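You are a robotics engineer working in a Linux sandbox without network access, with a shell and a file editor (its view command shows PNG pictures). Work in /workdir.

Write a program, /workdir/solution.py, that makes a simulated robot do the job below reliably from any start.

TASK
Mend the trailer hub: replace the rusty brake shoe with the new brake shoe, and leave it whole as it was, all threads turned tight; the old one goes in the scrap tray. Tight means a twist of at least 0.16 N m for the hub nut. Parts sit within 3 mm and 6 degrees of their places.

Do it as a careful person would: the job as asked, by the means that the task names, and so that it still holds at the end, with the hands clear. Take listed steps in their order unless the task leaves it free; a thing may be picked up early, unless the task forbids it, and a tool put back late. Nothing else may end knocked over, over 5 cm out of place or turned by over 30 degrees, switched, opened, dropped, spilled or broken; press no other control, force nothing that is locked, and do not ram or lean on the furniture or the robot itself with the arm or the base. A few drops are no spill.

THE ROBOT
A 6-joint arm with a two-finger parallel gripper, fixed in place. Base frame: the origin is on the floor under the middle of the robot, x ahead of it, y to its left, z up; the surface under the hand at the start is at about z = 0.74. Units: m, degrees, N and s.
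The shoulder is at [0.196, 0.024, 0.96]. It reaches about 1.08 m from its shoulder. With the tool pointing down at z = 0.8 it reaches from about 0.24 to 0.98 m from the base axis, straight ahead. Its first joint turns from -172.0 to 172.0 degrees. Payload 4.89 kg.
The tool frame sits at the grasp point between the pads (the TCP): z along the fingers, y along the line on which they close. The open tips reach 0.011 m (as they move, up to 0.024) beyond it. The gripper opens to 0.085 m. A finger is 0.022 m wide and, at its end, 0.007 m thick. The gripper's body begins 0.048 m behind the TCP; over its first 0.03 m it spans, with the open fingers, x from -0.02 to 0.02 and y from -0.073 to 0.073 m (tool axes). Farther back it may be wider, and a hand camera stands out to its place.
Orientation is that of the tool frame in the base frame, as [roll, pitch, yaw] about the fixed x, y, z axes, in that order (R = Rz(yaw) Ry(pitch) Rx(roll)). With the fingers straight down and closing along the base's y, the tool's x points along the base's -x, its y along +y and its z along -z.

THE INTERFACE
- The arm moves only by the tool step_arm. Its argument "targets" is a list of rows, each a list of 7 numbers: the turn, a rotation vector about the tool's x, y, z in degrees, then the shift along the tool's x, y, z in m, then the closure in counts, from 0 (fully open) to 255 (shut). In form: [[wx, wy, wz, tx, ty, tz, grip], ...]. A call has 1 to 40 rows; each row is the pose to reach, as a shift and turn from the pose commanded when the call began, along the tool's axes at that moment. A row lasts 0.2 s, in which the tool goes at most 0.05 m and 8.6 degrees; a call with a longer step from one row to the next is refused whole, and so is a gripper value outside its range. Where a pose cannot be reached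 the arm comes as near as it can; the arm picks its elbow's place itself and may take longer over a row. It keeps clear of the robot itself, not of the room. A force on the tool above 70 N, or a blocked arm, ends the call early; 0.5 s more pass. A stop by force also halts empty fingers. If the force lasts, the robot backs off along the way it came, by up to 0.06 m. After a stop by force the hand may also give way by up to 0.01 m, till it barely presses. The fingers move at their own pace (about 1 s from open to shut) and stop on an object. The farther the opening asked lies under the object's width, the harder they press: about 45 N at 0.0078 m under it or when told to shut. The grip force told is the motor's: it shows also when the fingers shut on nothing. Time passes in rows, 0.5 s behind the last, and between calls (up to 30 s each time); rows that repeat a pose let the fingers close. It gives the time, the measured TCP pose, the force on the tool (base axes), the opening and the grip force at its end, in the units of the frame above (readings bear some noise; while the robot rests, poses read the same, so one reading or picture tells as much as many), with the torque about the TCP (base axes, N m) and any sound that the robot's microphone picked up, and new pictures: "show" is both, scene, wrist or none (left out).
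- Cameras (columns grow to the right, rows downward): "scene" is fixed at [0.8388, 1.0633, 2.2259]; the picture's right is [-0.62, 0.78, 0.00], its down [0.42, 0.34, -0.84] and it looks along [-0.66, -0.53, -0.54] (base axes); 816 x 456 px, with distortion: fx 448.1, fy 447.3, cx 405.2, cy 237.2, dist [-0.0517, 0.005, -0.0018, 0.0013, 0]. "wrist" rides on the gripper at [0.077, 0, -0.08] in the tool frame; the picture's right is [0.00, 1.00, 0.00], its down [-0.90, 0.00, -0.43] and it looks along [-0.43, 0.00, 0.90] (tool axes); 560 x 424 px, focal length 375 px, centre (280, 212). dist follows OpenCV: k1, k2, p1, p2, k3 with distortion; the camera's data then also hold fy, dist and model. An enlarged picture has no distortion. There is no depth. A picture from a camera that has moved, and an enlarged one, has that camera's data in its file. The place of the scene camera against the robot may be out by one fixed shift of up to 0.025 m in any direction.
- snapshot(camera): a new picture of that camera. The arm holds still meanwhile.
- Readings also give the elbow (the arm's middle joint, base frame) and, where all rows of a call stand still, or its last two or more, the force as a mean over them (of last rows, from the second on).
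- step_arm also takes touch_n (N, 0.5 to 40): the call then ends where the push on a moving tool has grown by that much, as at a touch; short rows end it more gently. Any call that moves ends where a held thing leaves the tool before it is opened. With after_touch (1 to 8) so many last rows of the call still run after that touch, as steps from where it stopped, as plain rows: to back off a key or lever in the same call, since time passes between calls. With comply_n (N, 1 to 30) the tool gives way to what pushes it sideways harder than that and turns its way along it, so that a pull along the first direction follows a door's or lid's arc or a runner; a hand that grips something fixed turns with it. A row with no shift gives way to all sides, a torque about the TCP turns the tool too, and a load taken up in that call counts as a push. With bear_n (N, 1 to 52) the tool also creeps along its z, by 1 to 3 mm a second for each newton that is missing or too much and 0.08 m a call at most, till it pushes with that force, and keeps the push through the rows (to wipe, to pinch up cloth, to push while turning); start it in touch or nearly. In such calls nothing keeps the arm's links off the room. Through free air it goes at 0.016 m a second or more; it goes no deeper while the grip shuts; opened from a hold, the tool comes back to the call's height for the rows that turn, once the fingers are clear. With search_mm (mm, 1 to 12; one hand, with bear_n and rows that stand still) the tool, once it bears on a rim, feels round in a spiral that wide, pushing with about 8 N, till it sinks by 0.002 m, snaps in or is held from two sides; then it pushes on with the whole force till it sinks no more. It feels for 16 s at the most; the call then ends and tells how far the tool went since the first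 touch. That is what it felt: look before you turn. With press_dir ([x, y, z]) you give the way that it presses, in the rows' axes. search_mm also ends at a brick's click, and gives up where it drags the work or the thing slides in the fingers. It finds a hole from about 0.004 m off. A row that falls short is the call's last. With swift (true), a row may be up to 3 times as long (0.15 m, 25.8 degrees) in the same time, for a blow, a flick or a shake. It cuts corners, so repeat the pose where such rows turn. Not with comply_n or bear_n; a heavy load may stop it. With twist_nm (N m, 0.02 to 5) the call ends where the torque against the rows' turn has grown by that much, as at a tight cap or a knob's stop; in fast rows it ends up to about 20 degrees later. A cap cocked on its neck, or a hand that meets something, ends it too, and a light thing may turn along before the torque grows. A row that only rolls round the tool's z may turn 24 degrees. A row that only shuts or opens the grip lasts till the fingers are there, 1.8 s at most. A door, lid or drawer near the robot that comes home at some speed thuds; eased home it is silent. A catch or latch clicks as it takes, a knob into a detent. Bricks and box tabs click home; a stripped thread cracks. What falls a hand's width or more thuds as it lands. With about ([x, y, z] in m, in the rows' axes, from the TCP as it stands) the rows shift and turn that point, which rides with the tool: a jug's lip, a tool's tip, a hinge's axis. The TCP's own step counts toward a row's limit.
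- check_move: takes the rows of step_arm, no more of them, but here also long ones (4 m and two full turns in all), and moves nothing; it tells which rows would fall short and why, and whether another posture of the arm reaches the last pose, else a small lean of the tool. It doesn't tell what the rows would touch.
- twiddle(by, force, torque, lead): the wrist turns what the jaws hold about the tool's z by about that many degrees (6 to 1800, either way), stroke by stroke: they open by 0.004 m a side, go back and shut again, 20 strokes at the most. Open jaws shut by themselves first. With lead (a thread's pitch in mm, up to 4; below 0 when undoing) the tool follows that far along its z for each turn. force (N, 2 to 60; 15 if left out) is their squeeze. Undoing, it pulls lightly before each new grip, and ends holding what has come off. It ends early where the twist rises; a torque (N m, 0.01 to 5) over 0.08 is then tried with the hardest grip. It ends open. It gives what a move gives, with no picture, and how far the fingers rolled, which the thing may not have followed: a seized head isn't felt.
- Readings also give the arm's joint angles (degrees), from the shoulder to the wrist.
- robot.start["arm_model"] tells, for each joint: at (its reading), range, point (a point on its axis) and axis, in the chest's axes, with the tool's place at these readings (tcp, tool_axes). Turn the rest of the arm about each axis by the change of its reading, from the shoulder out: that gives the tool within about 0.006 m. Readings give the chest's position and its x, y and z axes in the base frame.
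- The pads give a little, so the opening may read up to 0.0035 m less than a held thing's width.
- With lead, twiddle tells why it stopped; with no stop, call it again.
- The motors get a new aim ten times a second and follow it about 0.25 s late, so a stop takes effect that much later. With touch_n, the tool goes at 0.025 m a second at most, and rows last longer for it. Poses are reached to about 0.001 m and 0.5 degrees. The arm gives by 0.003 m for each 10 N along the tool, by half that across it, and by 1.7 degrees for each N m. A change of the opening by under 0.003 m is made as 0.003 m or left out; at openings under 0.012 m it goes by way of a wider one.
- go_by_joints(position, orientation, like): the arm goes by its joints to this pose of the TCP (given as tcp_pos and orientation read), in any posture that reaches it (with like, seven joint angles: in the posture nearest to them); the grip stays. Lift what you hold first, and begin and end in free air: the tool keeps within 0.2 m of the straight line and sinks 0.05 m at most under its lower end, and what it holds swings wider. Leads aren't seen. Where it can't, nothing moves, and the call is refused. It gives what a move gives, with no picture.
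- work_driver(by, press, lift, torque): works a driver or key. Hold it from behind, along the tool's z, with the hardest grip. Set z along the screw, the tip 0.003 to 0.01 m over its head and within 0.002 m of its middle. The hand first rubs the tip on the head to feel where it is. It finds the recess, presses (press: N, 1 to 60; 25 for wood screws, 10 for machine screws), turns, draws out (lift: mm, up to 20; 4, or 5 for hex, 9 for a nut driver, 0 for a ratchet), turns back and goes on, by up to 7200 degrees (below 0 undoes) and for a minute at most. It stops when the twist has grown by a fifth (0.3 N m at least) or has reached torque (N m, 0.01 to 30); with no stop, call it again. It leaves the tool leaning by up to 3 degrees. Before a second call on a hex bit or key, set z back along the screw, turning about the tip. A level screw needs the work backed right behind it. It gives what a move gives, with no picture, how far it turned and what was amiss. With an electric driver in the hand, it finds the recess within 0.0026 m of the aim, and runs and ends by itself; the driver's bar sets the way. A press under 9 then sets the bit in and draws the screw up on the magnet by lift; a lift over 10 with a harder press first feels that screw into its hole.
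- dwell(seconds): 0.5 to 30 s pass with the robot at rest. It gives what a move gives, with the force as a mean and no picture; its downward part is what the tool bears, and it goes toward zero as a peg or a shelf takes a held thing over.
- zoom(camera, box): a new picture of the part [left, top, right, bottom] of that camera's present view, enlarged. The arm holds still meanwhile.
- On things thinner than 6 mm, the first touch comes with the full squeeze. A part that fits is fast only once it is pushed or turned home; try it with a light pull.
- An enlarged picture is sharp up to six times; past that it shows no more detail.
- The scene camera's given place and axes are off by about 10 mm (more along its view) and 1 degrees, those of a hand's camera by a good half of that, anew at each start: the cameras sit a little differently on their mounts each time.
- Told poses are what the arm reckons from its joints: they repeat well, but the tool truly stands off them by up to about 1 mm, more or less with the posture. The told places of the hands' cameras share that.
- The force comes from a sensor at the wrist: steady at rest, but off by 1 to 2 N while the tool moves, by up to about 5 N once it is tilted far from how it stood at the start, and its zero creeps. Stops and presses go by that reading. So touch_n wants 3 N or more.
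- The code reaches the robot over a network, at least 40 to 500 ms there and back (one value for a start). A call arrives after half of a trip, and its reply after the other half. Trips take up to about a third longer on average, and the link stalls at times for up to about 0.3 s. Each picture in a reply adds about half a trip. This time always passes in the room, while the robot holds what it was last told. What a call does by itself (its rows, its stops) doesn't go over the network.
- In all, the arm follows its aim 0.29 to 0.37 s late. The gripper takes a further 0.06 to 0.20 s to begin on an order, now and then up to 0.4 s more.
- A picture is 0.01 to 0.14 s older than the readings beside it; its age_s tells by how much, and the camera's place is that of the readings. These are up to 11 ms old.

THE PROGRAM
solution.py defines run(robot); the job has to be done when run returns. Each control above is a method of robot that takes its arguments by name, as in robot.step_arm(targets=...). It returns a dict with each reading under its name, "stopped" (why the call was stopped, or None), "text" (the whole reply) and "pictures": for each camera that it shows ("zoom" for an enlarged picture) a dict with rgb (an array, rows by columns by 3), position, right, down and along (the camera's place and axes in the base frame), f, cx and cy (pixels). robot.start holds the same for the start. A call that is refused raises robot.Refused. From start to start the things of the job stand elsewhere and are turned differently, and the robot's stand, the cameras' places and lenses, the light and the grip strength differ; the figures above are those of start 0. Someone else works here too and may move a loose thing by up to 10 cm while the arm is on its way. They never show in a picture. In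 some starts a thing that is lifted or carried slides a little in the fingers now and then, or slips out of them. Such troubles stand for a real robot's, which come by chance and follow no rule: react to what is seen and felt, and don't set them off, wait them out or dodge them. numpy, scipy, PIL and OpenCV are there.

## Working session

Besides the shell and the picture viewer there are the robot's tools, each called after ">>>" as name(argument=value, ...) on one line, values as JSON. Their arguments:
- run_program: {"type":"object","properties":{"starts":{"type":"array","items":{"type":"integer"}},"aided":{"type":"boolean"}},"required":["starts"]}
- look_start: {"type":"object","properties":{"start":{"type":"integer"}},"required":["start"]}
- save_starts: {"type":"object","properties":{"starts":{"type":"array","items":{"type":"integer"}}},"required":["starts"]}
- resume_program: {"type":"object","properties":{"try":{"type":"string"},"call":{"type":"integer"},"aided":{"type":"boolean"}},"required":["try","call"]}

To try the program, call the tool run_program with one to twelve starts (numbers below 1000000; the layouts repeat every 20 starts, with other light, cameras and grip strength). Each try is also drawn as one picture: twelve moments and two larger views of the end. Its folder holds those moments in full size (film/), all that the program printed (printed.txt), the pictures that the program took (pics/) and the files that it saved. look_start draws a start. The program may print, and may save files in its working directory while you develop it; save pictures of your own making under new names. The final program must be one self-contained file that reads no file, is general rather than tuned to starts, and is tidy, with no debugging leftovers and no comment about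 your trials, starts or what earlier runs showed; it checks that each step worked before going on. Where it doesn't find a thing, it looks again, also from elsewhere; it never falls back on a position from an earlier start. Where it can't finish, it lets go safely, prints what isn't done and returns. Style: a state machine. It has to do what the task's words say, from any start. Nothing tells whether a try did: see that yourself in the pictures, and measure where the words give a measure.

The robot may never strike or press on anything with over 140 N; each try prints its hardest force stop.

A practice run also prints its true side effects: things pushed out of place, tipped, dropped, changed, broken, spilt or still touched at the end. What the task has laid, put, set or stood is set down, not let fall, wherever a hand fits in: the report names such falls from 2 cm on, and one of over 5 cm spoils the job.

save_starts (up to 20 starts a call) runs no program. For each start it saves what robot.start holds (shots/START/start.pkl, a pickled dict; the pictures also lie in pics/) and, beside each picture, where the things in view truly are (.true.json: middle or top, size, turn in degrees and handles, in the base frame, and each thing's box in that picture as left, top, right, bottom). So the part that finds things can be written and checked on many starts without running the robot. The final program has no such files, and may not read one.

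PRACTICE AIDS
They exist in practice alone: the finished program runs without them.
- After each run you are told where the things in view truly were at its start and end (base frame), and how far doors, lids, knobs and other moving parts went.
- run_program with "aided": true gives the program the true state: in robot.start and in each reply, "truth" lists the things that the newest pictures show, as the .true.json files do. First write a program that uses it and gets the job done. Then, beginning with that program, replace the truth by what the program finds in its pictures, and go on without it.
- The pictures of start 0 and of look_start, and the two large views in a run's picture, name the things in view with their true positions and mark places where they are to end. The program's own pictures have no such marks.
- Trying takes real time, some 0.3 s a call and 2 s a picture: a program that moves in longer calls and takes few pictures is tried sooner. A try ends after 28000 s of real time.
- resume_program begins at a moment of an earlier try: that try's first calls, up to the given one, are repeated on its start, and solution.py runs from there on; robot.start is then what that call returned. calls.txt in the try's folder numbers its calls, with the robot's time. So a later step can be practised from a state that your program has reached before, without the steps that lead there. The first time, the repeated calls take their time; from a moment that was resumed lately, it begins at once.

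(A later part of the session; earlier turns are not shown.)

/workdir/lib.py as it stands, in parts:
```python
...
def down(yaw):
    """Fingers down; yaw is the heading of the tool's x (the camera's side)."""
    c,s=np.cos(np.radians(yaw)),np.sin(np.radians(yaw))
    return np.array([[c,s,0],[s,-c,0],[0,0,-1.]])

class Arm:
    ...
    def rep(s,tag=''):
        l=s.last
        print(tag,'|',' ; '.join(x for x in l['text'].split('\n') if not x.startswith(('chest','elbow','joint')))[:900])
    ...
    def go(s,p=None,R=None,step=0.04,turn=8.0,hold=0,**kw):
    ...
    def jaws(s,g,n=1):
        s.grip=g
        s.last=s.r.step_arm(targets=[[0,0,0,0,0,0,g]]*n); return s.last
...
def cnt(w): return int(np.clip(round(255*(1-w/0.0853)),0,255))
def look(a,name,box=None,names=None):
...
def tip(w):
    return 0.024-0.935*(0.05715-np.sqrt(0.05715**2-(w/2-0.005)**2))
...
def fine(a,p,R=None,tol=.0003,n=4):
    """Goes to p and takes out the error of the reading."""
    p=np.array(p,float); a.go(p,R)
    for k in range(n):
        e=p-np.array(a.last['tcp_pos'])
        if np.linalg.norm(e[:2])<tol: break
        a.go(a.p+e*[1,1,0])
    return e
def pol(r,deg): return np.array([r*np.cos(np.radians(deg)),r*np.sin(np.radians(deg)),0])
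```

View /workdir/m.png

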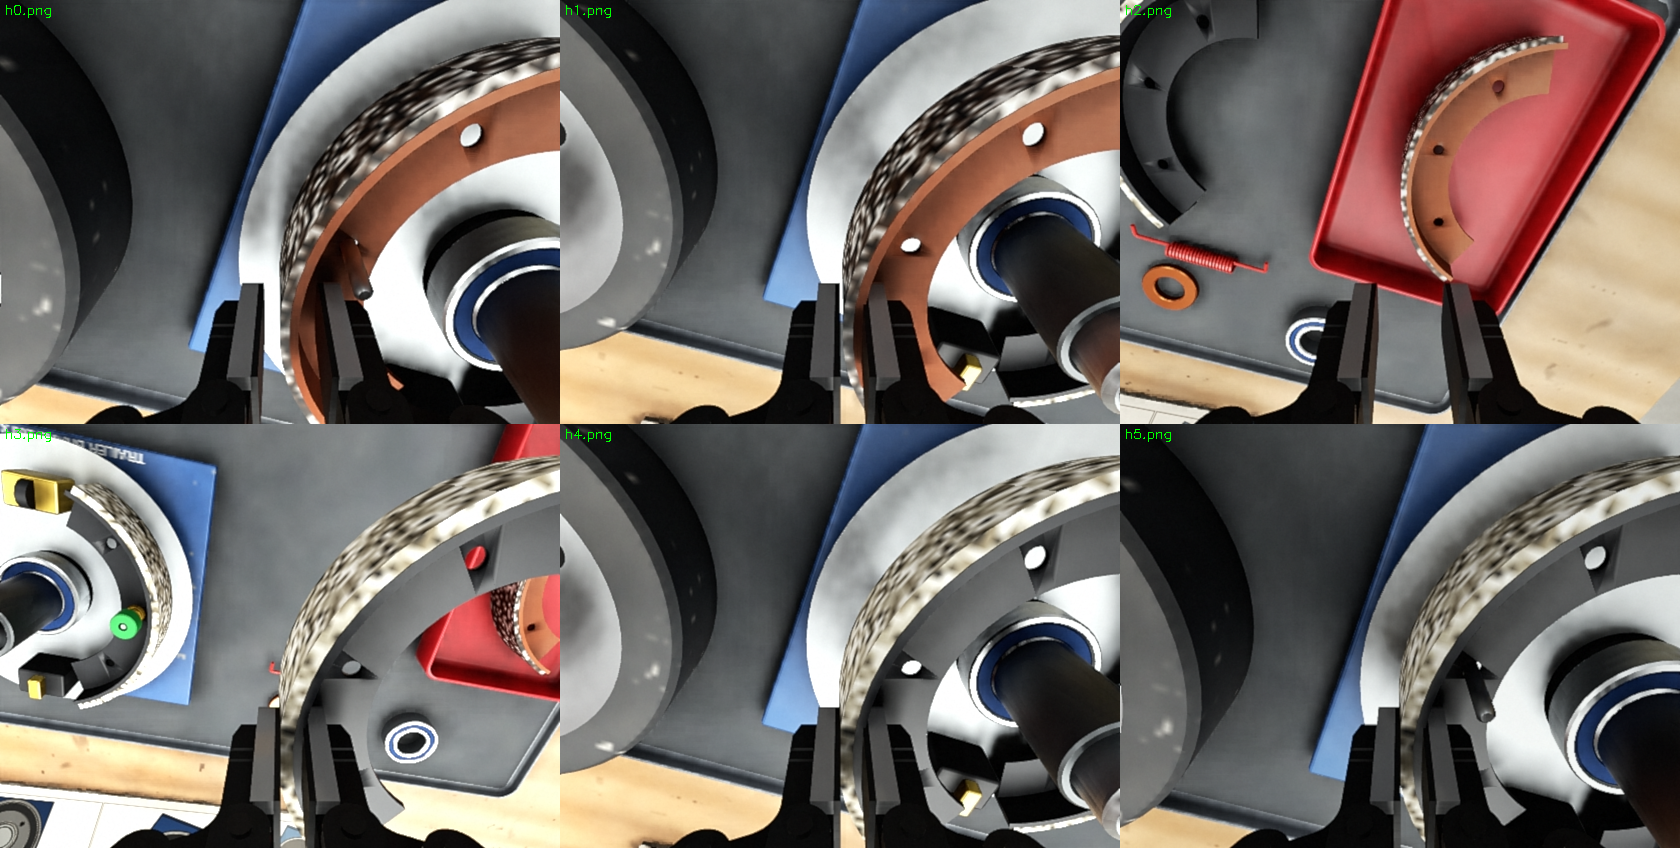

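```bash
cd /workdir && ls && cat lib.py && cat e1.py && ls runs
```

```text
e1.py
lib.py
m.png
m0.png
mont.py
ortho.py
pics
runs
sheet.png
sheet.py
sheet2.png
sheet2.py
shots
solution.py
start0
import numpy as np, cv2, json, pickle
from scipy.spatial.transform import Rotation as Rot

def down(yaw):
    """Fingers down; yaw is the heading of the tool's x (the camera's side)."""
    c,s=np.cos(np.radians(yaw)),np.sin(np.radians(yaw))
    return np.array([[c,s,0],[s,-c,0],[0,0,-1.]])

class Arm:
    def __init__(s,robot):
        s.r=robot; s.last=robot.start; s.grip=0
        s.sync()
        w=s.last['grip_width']
        s.n=0
    def sync(s):
        s.p=np.array(s.last['tcp_pos'],float)
        s.R=Rot.from_euler('xyz',s.last['orientation'],degrees=True).as_matrix()
    def rep(s,tag=''):
        l=s.last
        print(tag,'|',' ; '.join(x for x in l['text'].split('\n') if not x.startswith(('chest','elbow','joint')))[:900])
    def rows(s,p,R,step=0.04,turn=8.0):
        d=s.R.T@(p-s.p); w=Rot.from_matrix(s.R.T@R).as_rotvec(degrees=True)
        n=max(1,int(np.ceil(max(np.linalg.norm(d)/step,np.linalg.norm(w)/turn))))
        return [[*(w*k/n),*(d*k/n),s.grip] for k in range(1,n+1)]
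    def go(s,p=None,R=None,step=0.04,turn=8.0,hold=0,**kw):
        p=s.p if p is None else np.array(p,float); R=s.R if R is None else R
        while True:
            rows=s.rows(p,R,step,turn)
            part=len(rows)>40-hold
            rows=rows[:40-hold]
            rows+= [rows[-1]]*(0 if part else hold)
            s.last=s.r.step_arm(targets=[[float(x) for x in r] for r in rows],**kw)
            if 'out of reach' in s.last['text']:
                s.rep('SHORT'); raise RuntimeError('short')
            if s.last['stopped']:
                s.rep('STOP'); s.sync(); return s.last
            e=np.array(rows[-1]); s.p=s.p+s.R@e[3:6]; s.R=s.R@Rot.from_rotvec(e[:3],degrees=True).as_matrix()
            if not part: return s.last
    def jaws(s,g,n=1):
        s.grip=g
        s.last=s.r.step_arm(targets=[[0,0,0,0,0,0,g]]*n); return s.last
    def shot(s,name,box=None):
        r=s.r.snapshot(camera='wrist') if box is None else s.r.zoom(camera='wrist',box=box)
        p=r['pictures']['wrist' if box is None else 'zoom']
        cv2.imwrite(name+'.png',p['rgb'][:,:,::-1])
        pickle.dump((p,{k:v for k,v in s.last.items() if k!='pictures'}),open(name+'.pkl','wb'))
        return p
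    def aim(s,cam,target,roll=0):
        """Pose that puts the hand camera at cam looking at target."""
        a=np.array(target,float)-cam; a/=np.linalg.norm(a)
        r=-np.cross(a,[0,0,1.]); r/=np.linalg.norm(r)
        d=np.cross(a,r)
        C=np.array([r,d,a]).T
        T=np.array([[0,1,0],[-.9025,0,-.4307],[-.4307,0,.9025]]).T
        R=C@T.T
        R=Rot.from_matrix(R).as_matrix()
        return np.array(cam)-R@np.array([.0774,0,-.08]),R

def truth(a,names=None):
    t=a.last.get('truth')
    if t is None: return
    if isinstance(t,dict): t=t.get('things',t)
    for o in t:
        if names is None or any(n in o['name'] for n in names): print('   T',{k:v for k,v in o.items() if k!='box'})
def cnt(w): return int(np.clip(round(255*(1-w/0.0853)),0,255))
def look(a,name,box=None,names=None):
    r=a.r.snapshot(camera='wrist') if box is None else a.r.zoom(camera='wrist',box=box)
    p=r['pictures']['wrist' if box is None else 'zoom']
    cv2.imwrite(name+'.png',p['rgb'][:,:,::-1])
    pickle.dump((p,{k:v for k,v in a.last.items() if k!='pictures'},r.get('truth')),open(name+'.pkl','wb'))
    if names is not False:
        t=r.get('truth') or []
        for o in t:
            if names is None or any(n in o['name'] for n in names): print('   T',{k:v for k,v in o.items() if k!='box'})
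    return p
def tip(w):
    return 0.024-0.935*(0.05715-np.sqrt(0.05715**2-(w/2-0.005)**2))
def roll(a,deg,dz=0,per=20,**kw):
    n=int(np.ceil(abs(deg)/per))
    a.last=a.r.step_arm(targets=[[0,0,deg*k/n,0,0,dz*k/n,a.grip] for k in range(1,n+1)],**kw)
    if a.last['stopped']: a.sync()
    else:
        a.p=a.p+a.R@np.array([0,0,dz]); a.R=a.R@Rot.from_rotvec([0,0,deg],degrees=True).as_matrix()
def zoomat(a,name,P,half=50):
    p=a.r.snapshot(camera='wrist')['pictures']['wrist']
    d=np.array(P)-p['position']; z=d@p['along']
    u=p['cx']+p['f']*(d@p['right'])/z; v=p['cy']+p['f']*(d@p['down'])/z
    hw=half*560/424
    u=np.clip(u,hw,560-hw); v=np.clip(v,half,424-half)
    return look(a,name,[int(u-hw),int(v-half),int(u+hw),int(v+half)],False)
def campose(P,yaw,tilt,dist):
    """Camera looks at P from dist, from heading yaw, its axis tilt degrees off the vertical."""
    R=down(yaw)@Rot.from_euler('y',-(tilt-25.5),degrees=True).as_matrix()
    al=R@np.array([-.4307,0,.9025])
    return np.array(P)-al*dist-R@np.array([.0774,0,-.08]),R
def fine(a,p,R=None,tol=.0003,n=4):
    """Goes to p and takes out the error of the reading."""
    p=np.array(p,float); a.go(p,R)
    for k in range(n):
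        e=p-np.array(a.last['tcp_pos'])
        if np.linalg.norm(e[:2])<tol: break
        a.go(a.p+e*[1,1,0])
    return e
def pol(r,deg): return np.array([r*np.cos(np.radians(deg)),r*np.sin(np.radians(deg)),0])
def run(robot):
    a=Arm(robot); a.grip=cnt(.056)
    H=np.array([.27,-.67,0])
    G=H+pol(.0745,200)
    a.go(G+[0,0,.93],down(110)); a.jaws(cnt(.016))
    T=G+[0,0,.7955+.024]
    print(fine(a,T+[0,0,.03])); a.go(a.p-[0,0,.03],step=.01,touch_n=3); a.rep('down')
    look(a,'h0',names=False)
    a.jaws(255); a.rep('grip')
    for k in range(3):
        a.go(a.p+[0,0,.002],hold=2); a.rep('pull')
    a.go(a.p+[0,0,.03],step=.005)
    look(a,'h1',names=['rusty'])
    a.go([*G[:2],.95]); a.go([.605-.025,-.595-.025,.95],step=.03); a.go([*a.p[:2],.805]); a.go([*a.p[:2],.78],touch_n=4)
    a.jaws(cnt(.02)); a.go([*a.p[:2],.90]); look(a,'h2',names=['rusty'])
    # new shoe: bounding box middle is 0.0485 from the arc's centre
    yaw=171; C=np.array([.447,-.616,0])-pol(.0485,yaw)
    G2=C+pol(.0745,yaw+20)
    a.go(G2+[0,0,.90],down(yaw-70)); a.jaws(cnt(.02))
    print(fine(a,G2+[0,0,.82])); a.go(a.p-[0,0,.0305],step=.01,touch_n=3); a.rep('down')
    a.jaws(255); a.rep('grip')
    a.go([*G2[:2],.95]); look(a,'h3',names=['brake shoe'])
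    a.go(G+[0,0,.95],down(110),step=.03); print(fine(a,G+[0,0,.855]));look(a,'h4',names=['brake shoe'])
    a.go(a.p-[0,0,.042],step=.01,touch_n=4); a.rep('ins'); look(a,'h5',names=['brake shoe'])
002_start0
003_start0
004_start0
005_start0
006_start0
007_start0
008_start0
009_start0
010_start0
011_start0
012_start0
013_start0
014_start0
015_start0
016_start0
017_start0
```

```bash
cd /workdir && for d in runs/01[3-7]*; do echo $d; ls $d | tr '\n' ' '; echo; done; cat mont.py ortho.py; cat shots/0/*.true.json 2>/dev/null | head -50; ls shots/0 pics | head -30
```

```text
runs/013_start0
calls.txt e0.pkl e0.png e1.pkl e1.png e2.pkl e2.png e3.pkl e3.png e4.pkl e4.png film film.png pics printed.txt solution.py 
runs/014_start0
calls.txt f0.pkl f0.png f12.pkl f12.png f18.pkl f18.png f24.pkl f24.png film film.png pics printed.txt solution.py 
runs/015_start0
calls.txt film film.png g0.pkl g0.png g12.pkl g12.png g15.pkl g15.png g2.pkl g2.png pics printed.txt solution.py 
runs/016_start0
calls.txt film film.png g00.pkl g00.png g01.pkl g01.png g02.pkl g02.png g03.pkl g03.png g04.pkl g04.png g20.pkl g20.png g21.pkl g21.png g22.pkl g22.png g23.pkl g23.png g24.pkl g24.png g9.pkl g9.png pics printed.txt solution.py 
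runs/017_start0
calls.txt film film.png h0.pkl h0.png h1.pkl h1.png h2.pkl h2.png h3.pkl h3.png h4.pkl h4.png h5.pkl h5.png pics printed.txt solution.py 
import sys,cv2,numpy as np
# mont.py out cols scale files...
out,cols,sc=sys.argv[1],int(sys.argv[2]),float(sys.argv[3])
ims=[]
for f in sys.argv[4:]:
    im=cv2.imread(f)
    if im is None: print('missing',f); continue
    im=cv2.resize(im,(int(560*sc),int(424*sc)),interpolation=cv2.INTER_AREA if im.shape[1]>560*sc else cv2.INTER_CUBIC)
    cv2.putText(im,'/'.join(f.split('/')[-2:])[-30:],(4,14),0,.45,(0,255,0),1); ims.append(im)
while len(ims)%cols: ims.append(ims[0]*0)
cv2.imwrite(out,np.vstack([np.hstack(ims[i:i+cols]) for i in range(0,len(ims),cols)]))
import pickle,sys,cv2,numpy as np
def ortho(p,c,z,half,res):
    n=int(2*half/res); g=(np.arange(n)-n/2+.5)*res
    X,Y=np.meshgrid(c[0]+g,c[1]-g)
    d=np.stack([X,Y,np.full_like(X,z)],-1)-p['position']
    w=d@p['along']
    u=p['cx']+p['f']*(d@p['right'])/w-.5; v=p['cy']+p['f']*(d@p['down'])/w-.5
    return cv2.remap(p['rgb'],u.astype('f4'),v.astype('f4'),cv2.INTER_CUBIC)[:,:,::-1].copy()
def grid(im,half,res,step=.01):
    n=im.shape[0]
    for k in range(-int(half/step),int(half/step)+1):
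        q=int(n/2+k*step/res)
        o=im.copy(); cv2.line(o,(q,0),(q,n),(255,255,0),1); cv2.line(o,(0,q),(n,q),(255,255,0),1)
        im=cv2.addWeighted(im,.7,o,.3,0)
        cv2.putText(im,str(int(k*step*1000)),(q,10),0,.35,(0,255,255),1);cv2.putText(im,str(int(-k*step*1000)),(0,q),0,.35,(0,255,255),1)
    return im
if __name__=='__main__':
    z=float(sys.argv[1]); ims=[]
    for f in sys.argv[2:]:
        p=pickle.load(open(f,'rb'))[0]
        ims.append(grid(ortho(p,(.27,-.67),z,.1,.00022),.1,.00022))
    cv2.imwrite('m.png',np.hstack(ims))
pics:

shots/0:
pics
start.pkl
```

View /workdir/start0/pics/000_wrist.png

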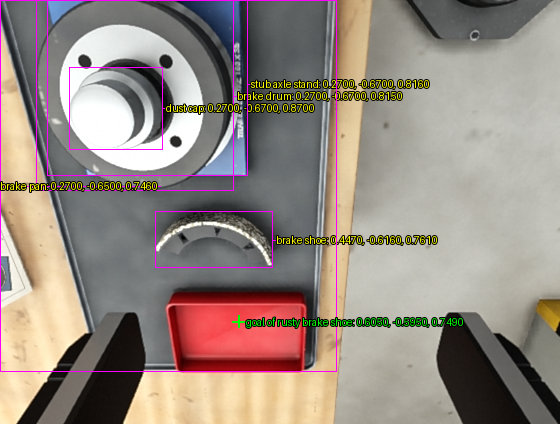

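```bash
cd /workdir && python mont.py m.png 3 1 runs/013_start0/e0.png runs/013_start0/e4.png runs/016_start0/g01.png runs/016_start0/g02.png runs/016_start0/g04.png runs/016_start0/g9.png runs/017_start0/h0.png runs/017_start0/h4.png runs/017_start0/h5.png; ls runs/010_start0 runs/011_start0 runs/012_start0; cat runs/016_start0/solution.py | tail -40
```

```text
runs/010_start0:
a5.pkl
a5.png
a5z.pkl
a5z.png
a6.pkl
a6.png
a7.pkl
a7.png
a8.pkl
a8.png
a9.pkl
a9.png
b0.pkl
b0.png
calls.txt
film
film.png
pics
printed.txt
solution.py

runs/011_start0:
c0.pkl
c0.png
c1.pkl
c1.png
c2.pkl
c2.png
c3.pkl
c3.png
c4.pkl
c4.png
c5.pkl
c5.png
c6.pkl
c6.png
c7.pkl
c7.png
c8.pkl
c8.png
calls.txt
film
film.png
pics
printed.txt
solution.py

runs/012_start0:
calls.txt
d0.pkl
d0.png
d1.pkl
d1.png
film
film.png
pics
printed.txt
solution.py
    else:
        a.p=a.p+a.R@np.array([0,0,dz]); a.R=a.R@Rot.from_rotvec([0,0,deg],degrees=True).as_matrix()
def zoomat(a,name,P,half=50):
    p=a.r.snapshot(camera='wrist')['pictures']['wrist']
    d=np.array(P)-p['position']; z=d@p['along']
    u=p['cx']+p['f']*(d@p['right'])/z; v=p['cy']+p['f']*(d@p['down'])/z
    hw=half*560/424
    u=np.clip(u,hw,560-hw); v=np.clip(v,half,424-half)
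    return look(a,name,[int(u-hw),int(v-half),int(u+hw),int(v+half)],False)
def campose(P,yaw,tilt,dist):
    """Camera looks at P from dist, from heading yaw, its axis tilt degrees off the vertical."""
    R=down(yaw)@Rot.from_euler('y',-(tilt-25.5),degrees=True).as_matrix()
    al=R@np.array([-.4307,0,.9025])
    return np.array(P)-al*dist-R@np.array([.0774,0,-.08]),R
def run(robot):
    a=Arm(robot); a.grip=cnt(.03)
    H=np.array([.27,-.67,0])
    for sg,xy in ((1,[.12,-.60]),(-1,[.47,-.705])):
        a.go(H+[0,sg*.041,.95],down(90))
        if sg<0: a.go(R=down(180)); a.go(R=down(-100));a.go(R=down(-90))
        a.jaws(cnt(.056))
        T=H+[0,sg*.041,.7965+tip(.045)]
        a.go(T+[0,0,.09]); a.go(T,step=.01,touch_n=3); a.rep('down'); print('   left',(a.p-T))
        look(a,f'g{sg+1}0',names=False)
        a.jaws(cnt(.040)); a.rep('grip')
        for k in range(3):
            a.go(a.p+[0,0,.002],hold=2); a.rep('pull')
        a.go(a.p+[0,0,.02],step=.005)
        look(a,f'g{sg+1}1',names=['return'])
        if sg>0:
            a.go(a.p+[0,0,.04]); a.go([.38,-.52,a.p[2]]); xy=[.385,-.52]
        else:
            a.go(a.p+[0,0,.1]); a.go(R=down(180));a.go([*xy,.92],down(90))
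        a.go([*xy,.79]); a.go([*xy,.77],touch_n=3)
        look(a,f'g{sg+1}2',names=['return'])
        a.jaws(cnt(.056)); a.go(a.p+[0,0,.06]); 
        look(a,f'g{sg+1}3',names=['return'])
        zoomat(a,f'g{sg+1}4',[*xy,.75],100)
        a.go([*xy,.93])
    a.go(H+[0,0,.95]); look(a,'g9',names=False)
```

View /workdir/m.png

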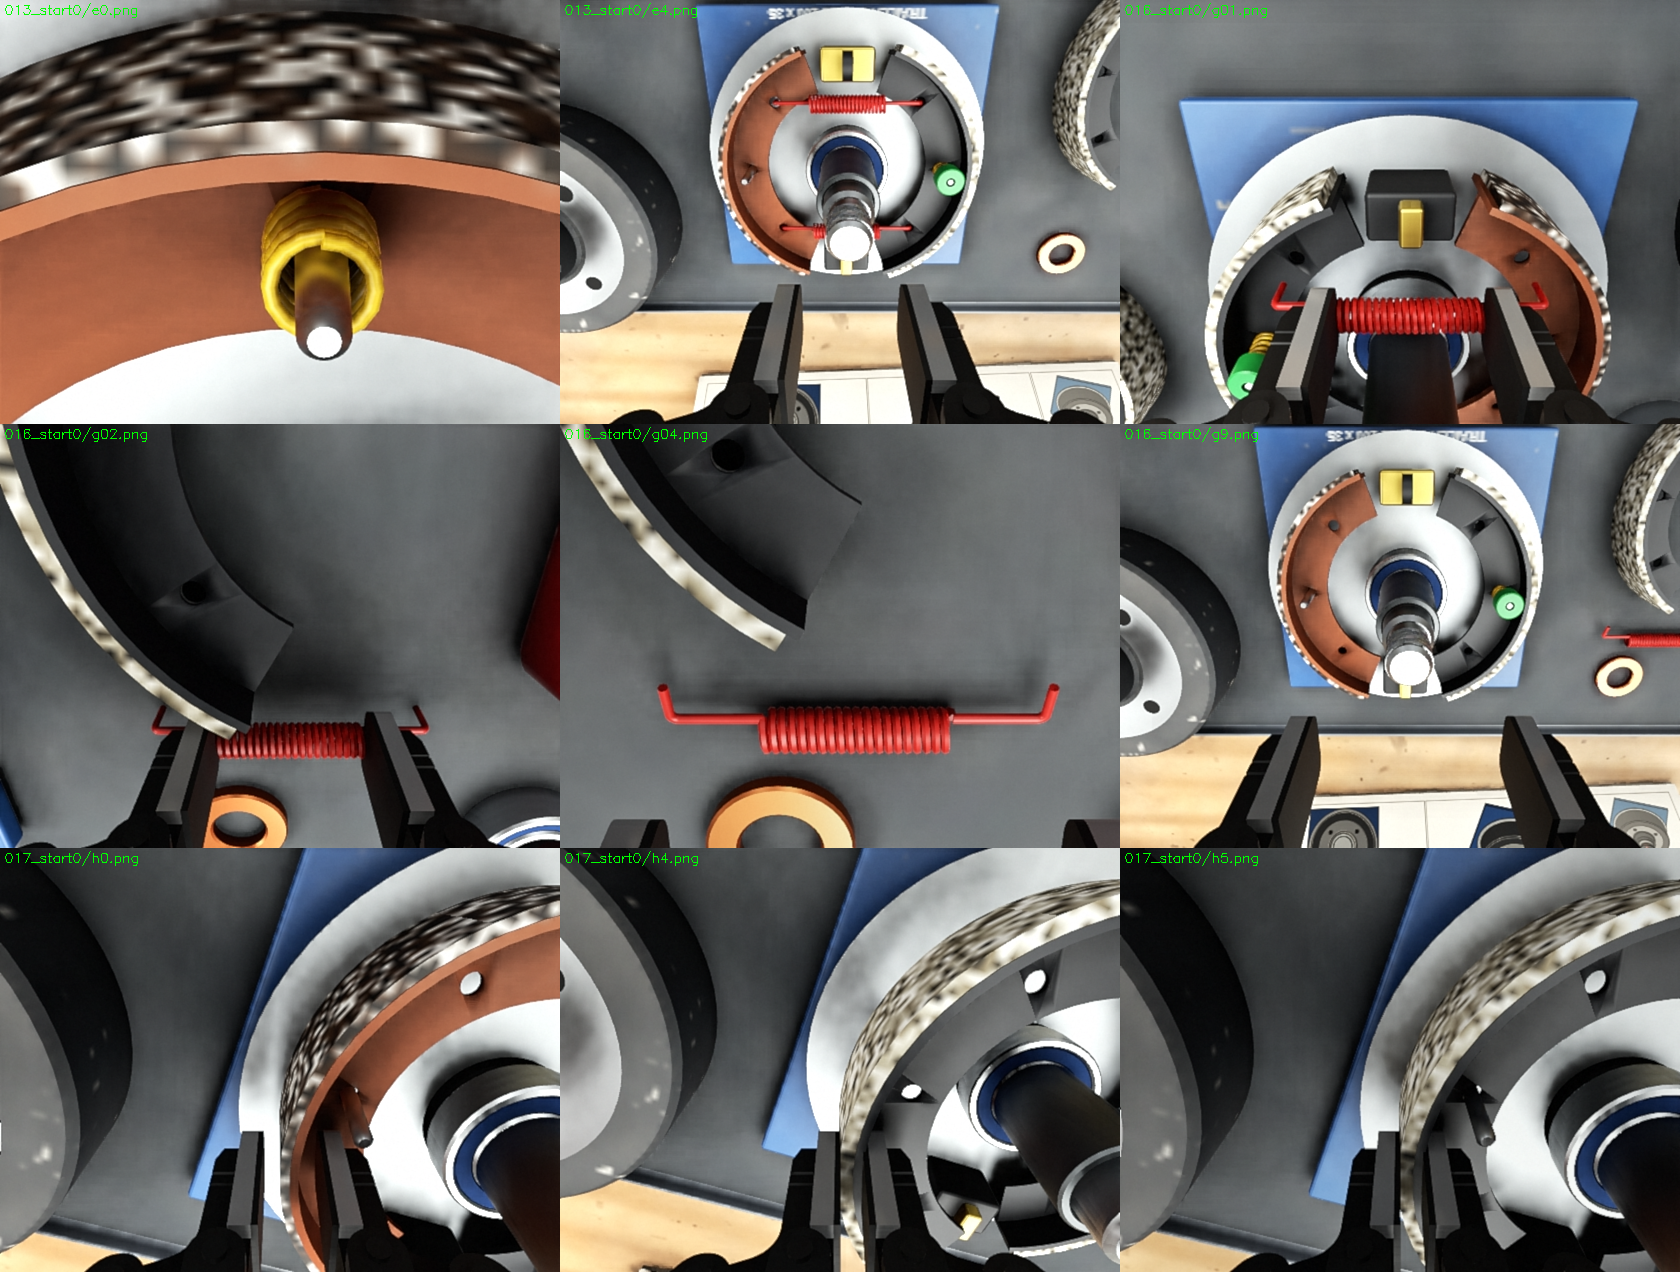

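```bash
cd /workdir && cat > e1.py <<'EOF'
def run(robot):
    a=Arm(robot); a.grip=cnt(.03)
    H=np.array([.27,-.67,0])
    a.go([*a.p[:2],.95]); a.go(H+[0,.041,.95],down(90)); a.jaws(cnt(.056))
    look(a,'i0',names=['return','stand'])
    T=H+[0,.041,.7965+tip(.045)]
    fine(a,T+[0,0,.03]); a.go(a.p-[0,0,.03],step=.01,touch_n=3); T=a.p.copy()
    a.jaws(cnt(.040)); a.rep('grip')
    a.go(T+[0,0,.03],step=.005); look(a,'i1',names=['return'])
    a.go(T-[0,0,.004],step=.005,touch_n=4); a.rep('ins'); print(a.p-T); look(a,'i2',names=['return'])
    a.jaws(cnt(.056)); a.go(T+[0,0,.03]); robot.dwell(seconds=2); look(a,'i3',names=['return'])
    a.go(T,step=.01,touch_n=3); a.jaws(cnt(.040)); a.rep('grip')
    a.go(T+[0,0,.04],step=.01)
    P=H+pol(.109,45)
    a.go(P+[0,0,a.p[2]],down(45)); a.go(P+[0,0,.79]); a.go(P+[0,0,.77],step=.005,touch_n=3); a.rep('park'); look(a,'i4',names=['return'])
    a.jaws(cnt(.056)); a.go(a.p+[0,0,.04]); robot.dwell(seconds=2); look(a,'i5',names=['return'])
EOF
cat lib.py e1.py > solution.py
```

```text
(no output)
```

>>> resume_program(try="runs/013_start0", call=164, aided=true)

```text
start 0: the program ran to its end; ended at 370 s after 30 calls; force stops 0; side effects: none; picture: runs/018_start0/film.png
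truly, at the start (base frame, m): brake shoe middle [0.447, -0.616, 0.761], turned 171.0 degrees; brake drum middle [0.27, -0.67, 0.815], turned -180.0 degrees; dust cap middle [0.27, -0.67, 0.87], turned -180.0 degrees; shoe scrap top [0.605, -0.595, 0.749], turned 180.0 degrees; stub axle stand middle [0.27, -0.67, 0.816], turned 180.0 degrees; brake pan middle [0.27, -0.65, 0.746], turned 180.0 degrees
truly, at the end (base frame, m): brake shoe middle [0.318, -0.67, 0.791], turned 0.0 degrees; return spring middle [0.348, -0.593, 0.758], turned 135.0 degrees; brake shoe middle [0.447, -0.616, 0.761], turned 171.0 degrees; steady spring middle [0.298, -0.526, 0.751], turned -180.0 degrees; spacer tube middle [0.27, -0.67, 0.823], turned -180.0 degrees; brake drum middle [0.05, -0.721, 0.783], turned 180.0 degrees; small bearing middle [0.563, -0.764, 0.752], turned 179.0 degrees; thrust washer middle [0.451, -0.759, 0.748], turned -180.0 degrees; steady cap middle [0.251, -0.525, 0.75], turned 180.0 degrees; hub nut middle [0.2, -0.526, 0.753], turned 180.0 degrees; dust cap middle [0.1, -0.54, 0.769], turned -180.0 degrees; rusty brake shoe middle [0.222, -0.67, 0.791], turned -180.0 degrees; shoe scrap top [0.605, -0.595, 0.749], turned -180.0 degrees; stub axle stand middle [0.27, -0.67, 0.816], turned -180.0 degrees; brake pan middle [0.27, -0.65, 0.746], turned -180.0 degrees; scrap tray middle [0.605, -0.595, 0.76], turned -180.0 degrees
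e': [0.27, -0.711, 0.794], 'size': [0.089, 0.011, 0.021], 'yaw': -180.0, 'tilt': 0, 'foot_top_z': [0.783, 0.804]}
STOP | t: 350.1 ; tcp_pos: [0.2695, -0.6294, 0.8177] ; orientation: [180.0, 0.1, 89.8] ; force: [0.3, -0.3, 0.3] ; wrist_torque: [0.01, 0.08, 0.03] ; grip_width: 0.0459 ; gripper_force: 26.0 ; stopped in row 7: the force on the tool changed by as much as was asked; the commanded pose now lies on the row's line, as far along as the tool got
ins | t: 350.1 ; tcp_pos: [0.2695, -0.6294, 0.8177] ; orientation: [180.0, 0.1, 89.8] ; force: [0.3, -0.3, 0.3] ; wrist_torque: [0.01, 0.08, 0.03] ; grip_width: 0.0459 ; gripper_force: 26.0 ; stopped in row 7: the force on the tool changed by as much as was asked; the commanded pose now lies on the row's line, as far along as the tool got
[-0.0003     -0.0011     -0.00023315]
   T {'name': 'return spring', 'centre': [0.27, -0.629, 0.794], 'size': [0.089, 0.011, 0.021], 'yaw': 180.0, 'tilt': 0, 'foot_top_z': [0.783, 0.804]}
   T {'name': 'return spring', 'centre': [0.27, -0.629, 0.794], 'size': [0.089, 0.011, 0.021], 'yaw': 180.0, 'tilt': 0, 'foot_top_z': [0.783, 0.804]}
   T {'name': 'return spring', 'centre': [0.27, -0.711, 0.794], 'size': [0.089, 0.011, 0.021], 'yaw': -180.0, 'tilt': 0, 'foot_top_z': [0.783, 0.804]}
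grip | t: 358.4 ; tcp_pos: [0.2703, -0.6281, 0.8183] ; orientation: [180.0, 0.1, 89.8] ; force: [0.0, -0.2, 0.3] ; mean force: [0.06, -0.19, 0.44] ; wrist_torque: [0.01, 0.0, 0.02] ; grip_width: 0.0459 ; gripper_force: 25.7
STOP | t: 364.8 ; tcp_pos: [0.3481, -0.5924, 0.782] ; orientation: [-179.9, -0.1, 45.1] ; force: [0.7, -0.3, 0.1] ; wrist_torque: [-0.01, 0.09, 0.02] ; grip_width: 0.0459 ; gripper_force: 25.8 ; stopped in row 4: the force on the tool changed by as much as was asked; the commanded pose now lies on the row's line, as far along as the tool got
park | t: 364.8 ; tcp_pos: [0.3481, -0.5924, 0.782] ; orientation: [-179.9, -0.1, 45.1] ; force: [0.7, -0.3, 0.1] ; wrist_torque: [-0.01, 0.09, 0.02] ; grip_width: 0.0459 ; gripper_force: 25.8 ; stopped in row 4: the force on the tool changed by as much as was asked; the commanded pose now lies on the row's line, as far along as the tool got
   T {'name': 'return spring', 'centre': [0.348, -0.593, 0.758], 'size': [0.089, 0.011, 0.021], 'yaw': 135.0, 'tilt': 0, 'foot_top_z': [0.747, 0.768]}
   T {'name': 'return spring', 'centre': [0.348, -0.593, 0.758], 'size': [0.089, 0.011, 0.021], 'yaw': 135.0, 'tilt': 0, 'foot_top_z': [0.747, 0.768]}
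```

```bash
cd /workdir && head -c 1500 runs/018_start0/printed.txt; python mont.py m.png 3 1 runs/018_start0/i[0-5].png
```

```text
   T {'name': 'return spring', 'centre': [0.27, -0.629, 0.794], 'size': [0.089, 0.011, 0.021], 'yaw': -180.0, 'tilt': 0, 'foot_top_z': [0.783, 0.804]}
   T {'name': 'return spring', 'centre': [0.27, -0.711, 0.794], 'size': [0.089, 0.011, 0.021], 'yaw': -180.0, 'tilt': 0, 'foot_top_z': [0.783, 0.804]}
   T {'name': 'stub axle stand', 'centre': [0.27, -0.67, 0.816], 'size': [0.19, 0.19, 0.143], 'yaw': -180.0, 'tilt': 0, 'foot_top_z': [0.745, 0.888]}
grip | t: 345.6 ; tcp_pos: [0.2697, -0.6294, 0.8178] ; orientation: [180.0, 0.1, 89.8] ; force: [0.3, 0.8, -0.5] ; mean force: [0.36, 0.79, -0.33] ; wrist_torque: [-0.13, 0.04, 0.01] ; grip_width: 0.0459 ; gripper_force: 25.5
   T {'name': 'return spring', 'centre': [0.27, -0.628, 0.823], 'size': [0.089, 0.011, 0.021], 'yaw': 180.0, 'tilt': 0, 'foot_top_z': [0.813, 0.834]}
   T {'name': 'return spring', 'centre': [0.27, -0.711, 0.794], 'size': [0.089, 0.011, 0.021], 'yaw': -180.0, 'tilt': 0, 'foot_top_z': [0.783, 0.804]}
STOP | t: 350.1 ; tcp_pos: [0.2695, -0.6294, 0.8177] ; orientation: [180.0, 0.1, 89.8] ; force: [0.3, -0.3, 0.3] ; wrist_torque: [0.01, 0.08, 0.03] ; grip_width: 0.0459 ; gripper_force: 26.0 ; stopped in row 7: the force on the tool changed by as much as was asked; the commanded pose now lies on the row's line, as far along as the tool got
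ins | t: 350.1 ; tcp_pos: [0.2695, -0.6294, 0.8177] ; orientation: [180.0, 0.1, 89.8] ; force: [0.3, -0.3, 0.3] ; wrist_torque: [0.01, 0.08, 0.03] ; grip_width: 0.0459 ; gripper_f
```

View /workdir/m.png

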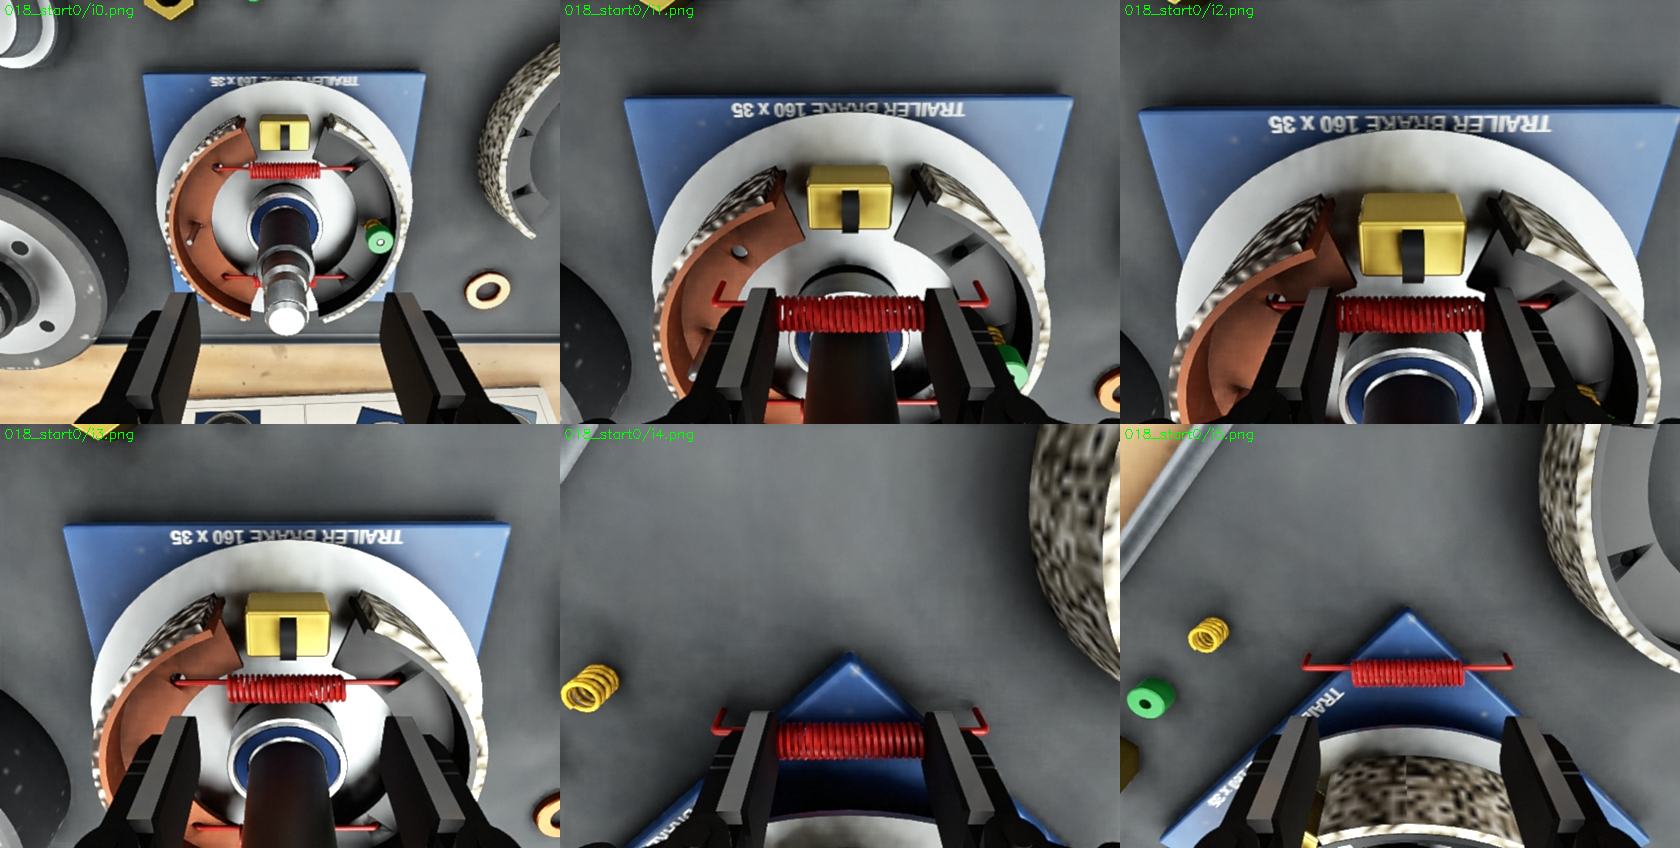

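```bash
cd /workdir && cat > e1.py <<'EOF'
def spr(a,tag):
    t=a.r.snapshot(camera='wrist')['truth']
    o=min((o for o in t if 'return' in o['name']),key=lambda o:np.linalg.norm(np.array(o['centre'])-a.p))
    print(tag,{k:v for k,v in o.items() if k not in('box','name')}); return o
def run(robot):
    a=Arm(robot); a.grip=cnt(.056)
    H=np.array([.27,-.67,0])
    P=H+pol(.109,45); R=down(45)
    off=tip(.045)+.002   # coil axis lies 2 mm beyond the tips
    A=P+[0,0,.7625]
    def pose(A,t): 
        Rt=R@Rot.from_euler('y',t,degrees=True).as_matrix(); return A-Rt[:,2]*(tip(.045)-.002),Rt
    cur=0
    for t in (8,16,30):
        p,Rt=pose(A,0); a.go(p+[0,0,.02],Rt); a.go(p,step=.01,touch_n=3); a.jaws(cnt(.04)); 
        a.go(p+[0,0,.015]); p,Rt=pose(A,t); a.go(p+[0,0,.015],Rt); spr(a,'held'); a.go(p-[0,0,.004],step=.005,touch_n=3)
        a.jaws(cnt(.056)); a.go(a.p+[0,0,.03]); robot.dwell(seconds=3); o=spr(a,f'rest {t}')
        look(a,f'j{t}',names=False)
        A=np.array([*o['centre'][:2],.7625])
EOF
cat lib.py e1.py > solution.py; tail -2 runs/018_start0/calls.txt | cut -c1-150
```

```text
193 369.9 s dwell
194 370.0 s snapshot
```

>>> resume_program(try="runs/018_start0", call=194, aided=true)

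```text
start 0: the program ran to its end; ended at 414 s after 36 calls; force stops 0; side effects: none; picture: runs/019_start0/film.png
truly, at the start (base frame, m): brake shoe middle [0.447, -0.616, 0.761], turned 171.0 degrees; brake drum middle [0.27, -0.67, 0.815], turned -180.0 degrees; dust cap middle [0.27, -0.67, 0.87], turned -180.0 degrees; shoe scrap top [0.605, -0.595, 0.749], turned 180.0 degrees; stub axle stand middle [0.27, -0.67, 0.816], turned 180.0 degrees; brake pan middle [0.27, -0.65, 0.746], turned 180.0 degrees
truly, at the end (base frame, m): brake shoe middle [0.318, -0.67, 0.791], turned 0.0 degrees; return spring middle [0.355, -0.587, 0.76], turned 135.0 degrees; brake shoe middle [0.447, -0.616, 0.761], turned 171.0 degrees; steady spring middle [0.298, -0.526, 0.751], turned -180.0 degrees; brake drum middle [0.05, -0.721, 0.783], turned 180.0 degrees; small bearing middle [0.563, -0.764, 0.752], turned 179.0 degrees; thrust washer middle [0.451, -0.759, 0.748], turned -180.0 degrees; steady cap middle [0.251, -0.525, 0.75], turned 180.0 degrees; hub nut middle [0.2, -0.527, 0.753], turned 180.0 degrees; dust cap middle [0.1, -0.54, 0.769], turned -180.0 degrees; rusty brake shoe middle [0.222, -0.67, 0.791], turned -180.0 degrees; shoe scrap top [0.605, -0.595, 0.749], turned -180.0 degrees; stub axle stand middle [0.27, -0.67, 0.816], turned -180.0 degrees; brake pan middle [0.27, -0.65, 0.746], turned -180.0 degrees; scrap tray middle [0.605, -0.595, 0.76], turned -180.0 degrees; brake leaflet middle [0.336, -0.993, 0.873], turned -177.0 degrees
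held {'centre': [0.348, -0.592, 0.772], 'size': [0.089, 0.011, 0.021], 'yaw': 135.0, 'tilt': 8, 'foot_top_z': [0.761, 0.784]}
STOP | t: 378.3 ; tcp_pos: [0.3448, -0.5949, 0.781] ; orientation: [180.0, -7.8, 45.2] ; force: [1.2, -0.7, -0.3] ; wrist_torque: [0.06, 0.15, 0.04] ; grip_width: 0.0459 ; gripper_force: 26.2 ; stopped in row 4: the force on the tool changed by as much as was asked; the commanded pose now lies on the row's line, as far along as the tool got
rest 8 {'centre': [0.348, -0.592, 0.758], 'size': [0.089, 0.011, 0.021], 'yaw': 135.0, 'tilt': 0, 'foot_top_z': [0.747, 0.768]}
held {'centre': [0.35, -0.591, 0.773], 'size': [0.089, 0.011, 0.021], 'yaw': 135.0, 'tilt': 17, 'foot_top_z': [0.761, 0.785]}
STOP | t: 393.1 ; tcp_pos: [0.3444, -0.5962, 0.7814] ; orientation: [179.9, -16.2, 44.9] ; force: [0.2, -0.7, -0.1] ; wrist_torque: [0.09, 0.06, 0.05] ; grip_width: 0.0459 ; gripper_force: 25.9 ; stopped in row 4: the force on the tool changed by as much as was asked; the commanded pose now lies on the row's line, as far along as the tool got
rest 16 {'centre': [0.35, -0.591, 0.758], 'size': [0.089, 0.011, 0.021], 'yaw': 135.0, 'tilt': 33, 'foot_top_z': [0.746, 0.77]}
held {'centre': [0.356, -0.586, 0.773], 'size': [0.089, 0.011, 0.021], 'yaw': 135.0, 'tilt': 53, 'foot_top_z': [0.762, 0.784]}
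STOP | t: 407.0 ; tcp_pos: [0.3486, -0.5936, 0.7935] ; orientation: [180.0, -25.8, 44.9] ; force: [2.8, -0.2, -1.0] ; wrist_torque: [0.03, 0.27, 0.12] ; grip_width: 0.0459 ; gripper_force: 25.7 ; stopped in row 2: the force on the tool changed by as much as was asked; the commanded pose now lies on the row's line, as far along as the tool got
rest 30 {'centre': [0.355, -0.587, 0.76], 'size': [0.089, 0.011, 0.021], 'yaw': 135.0, 'tilt': 68, 'foot_top_z': [0.751, 0.769]}
```

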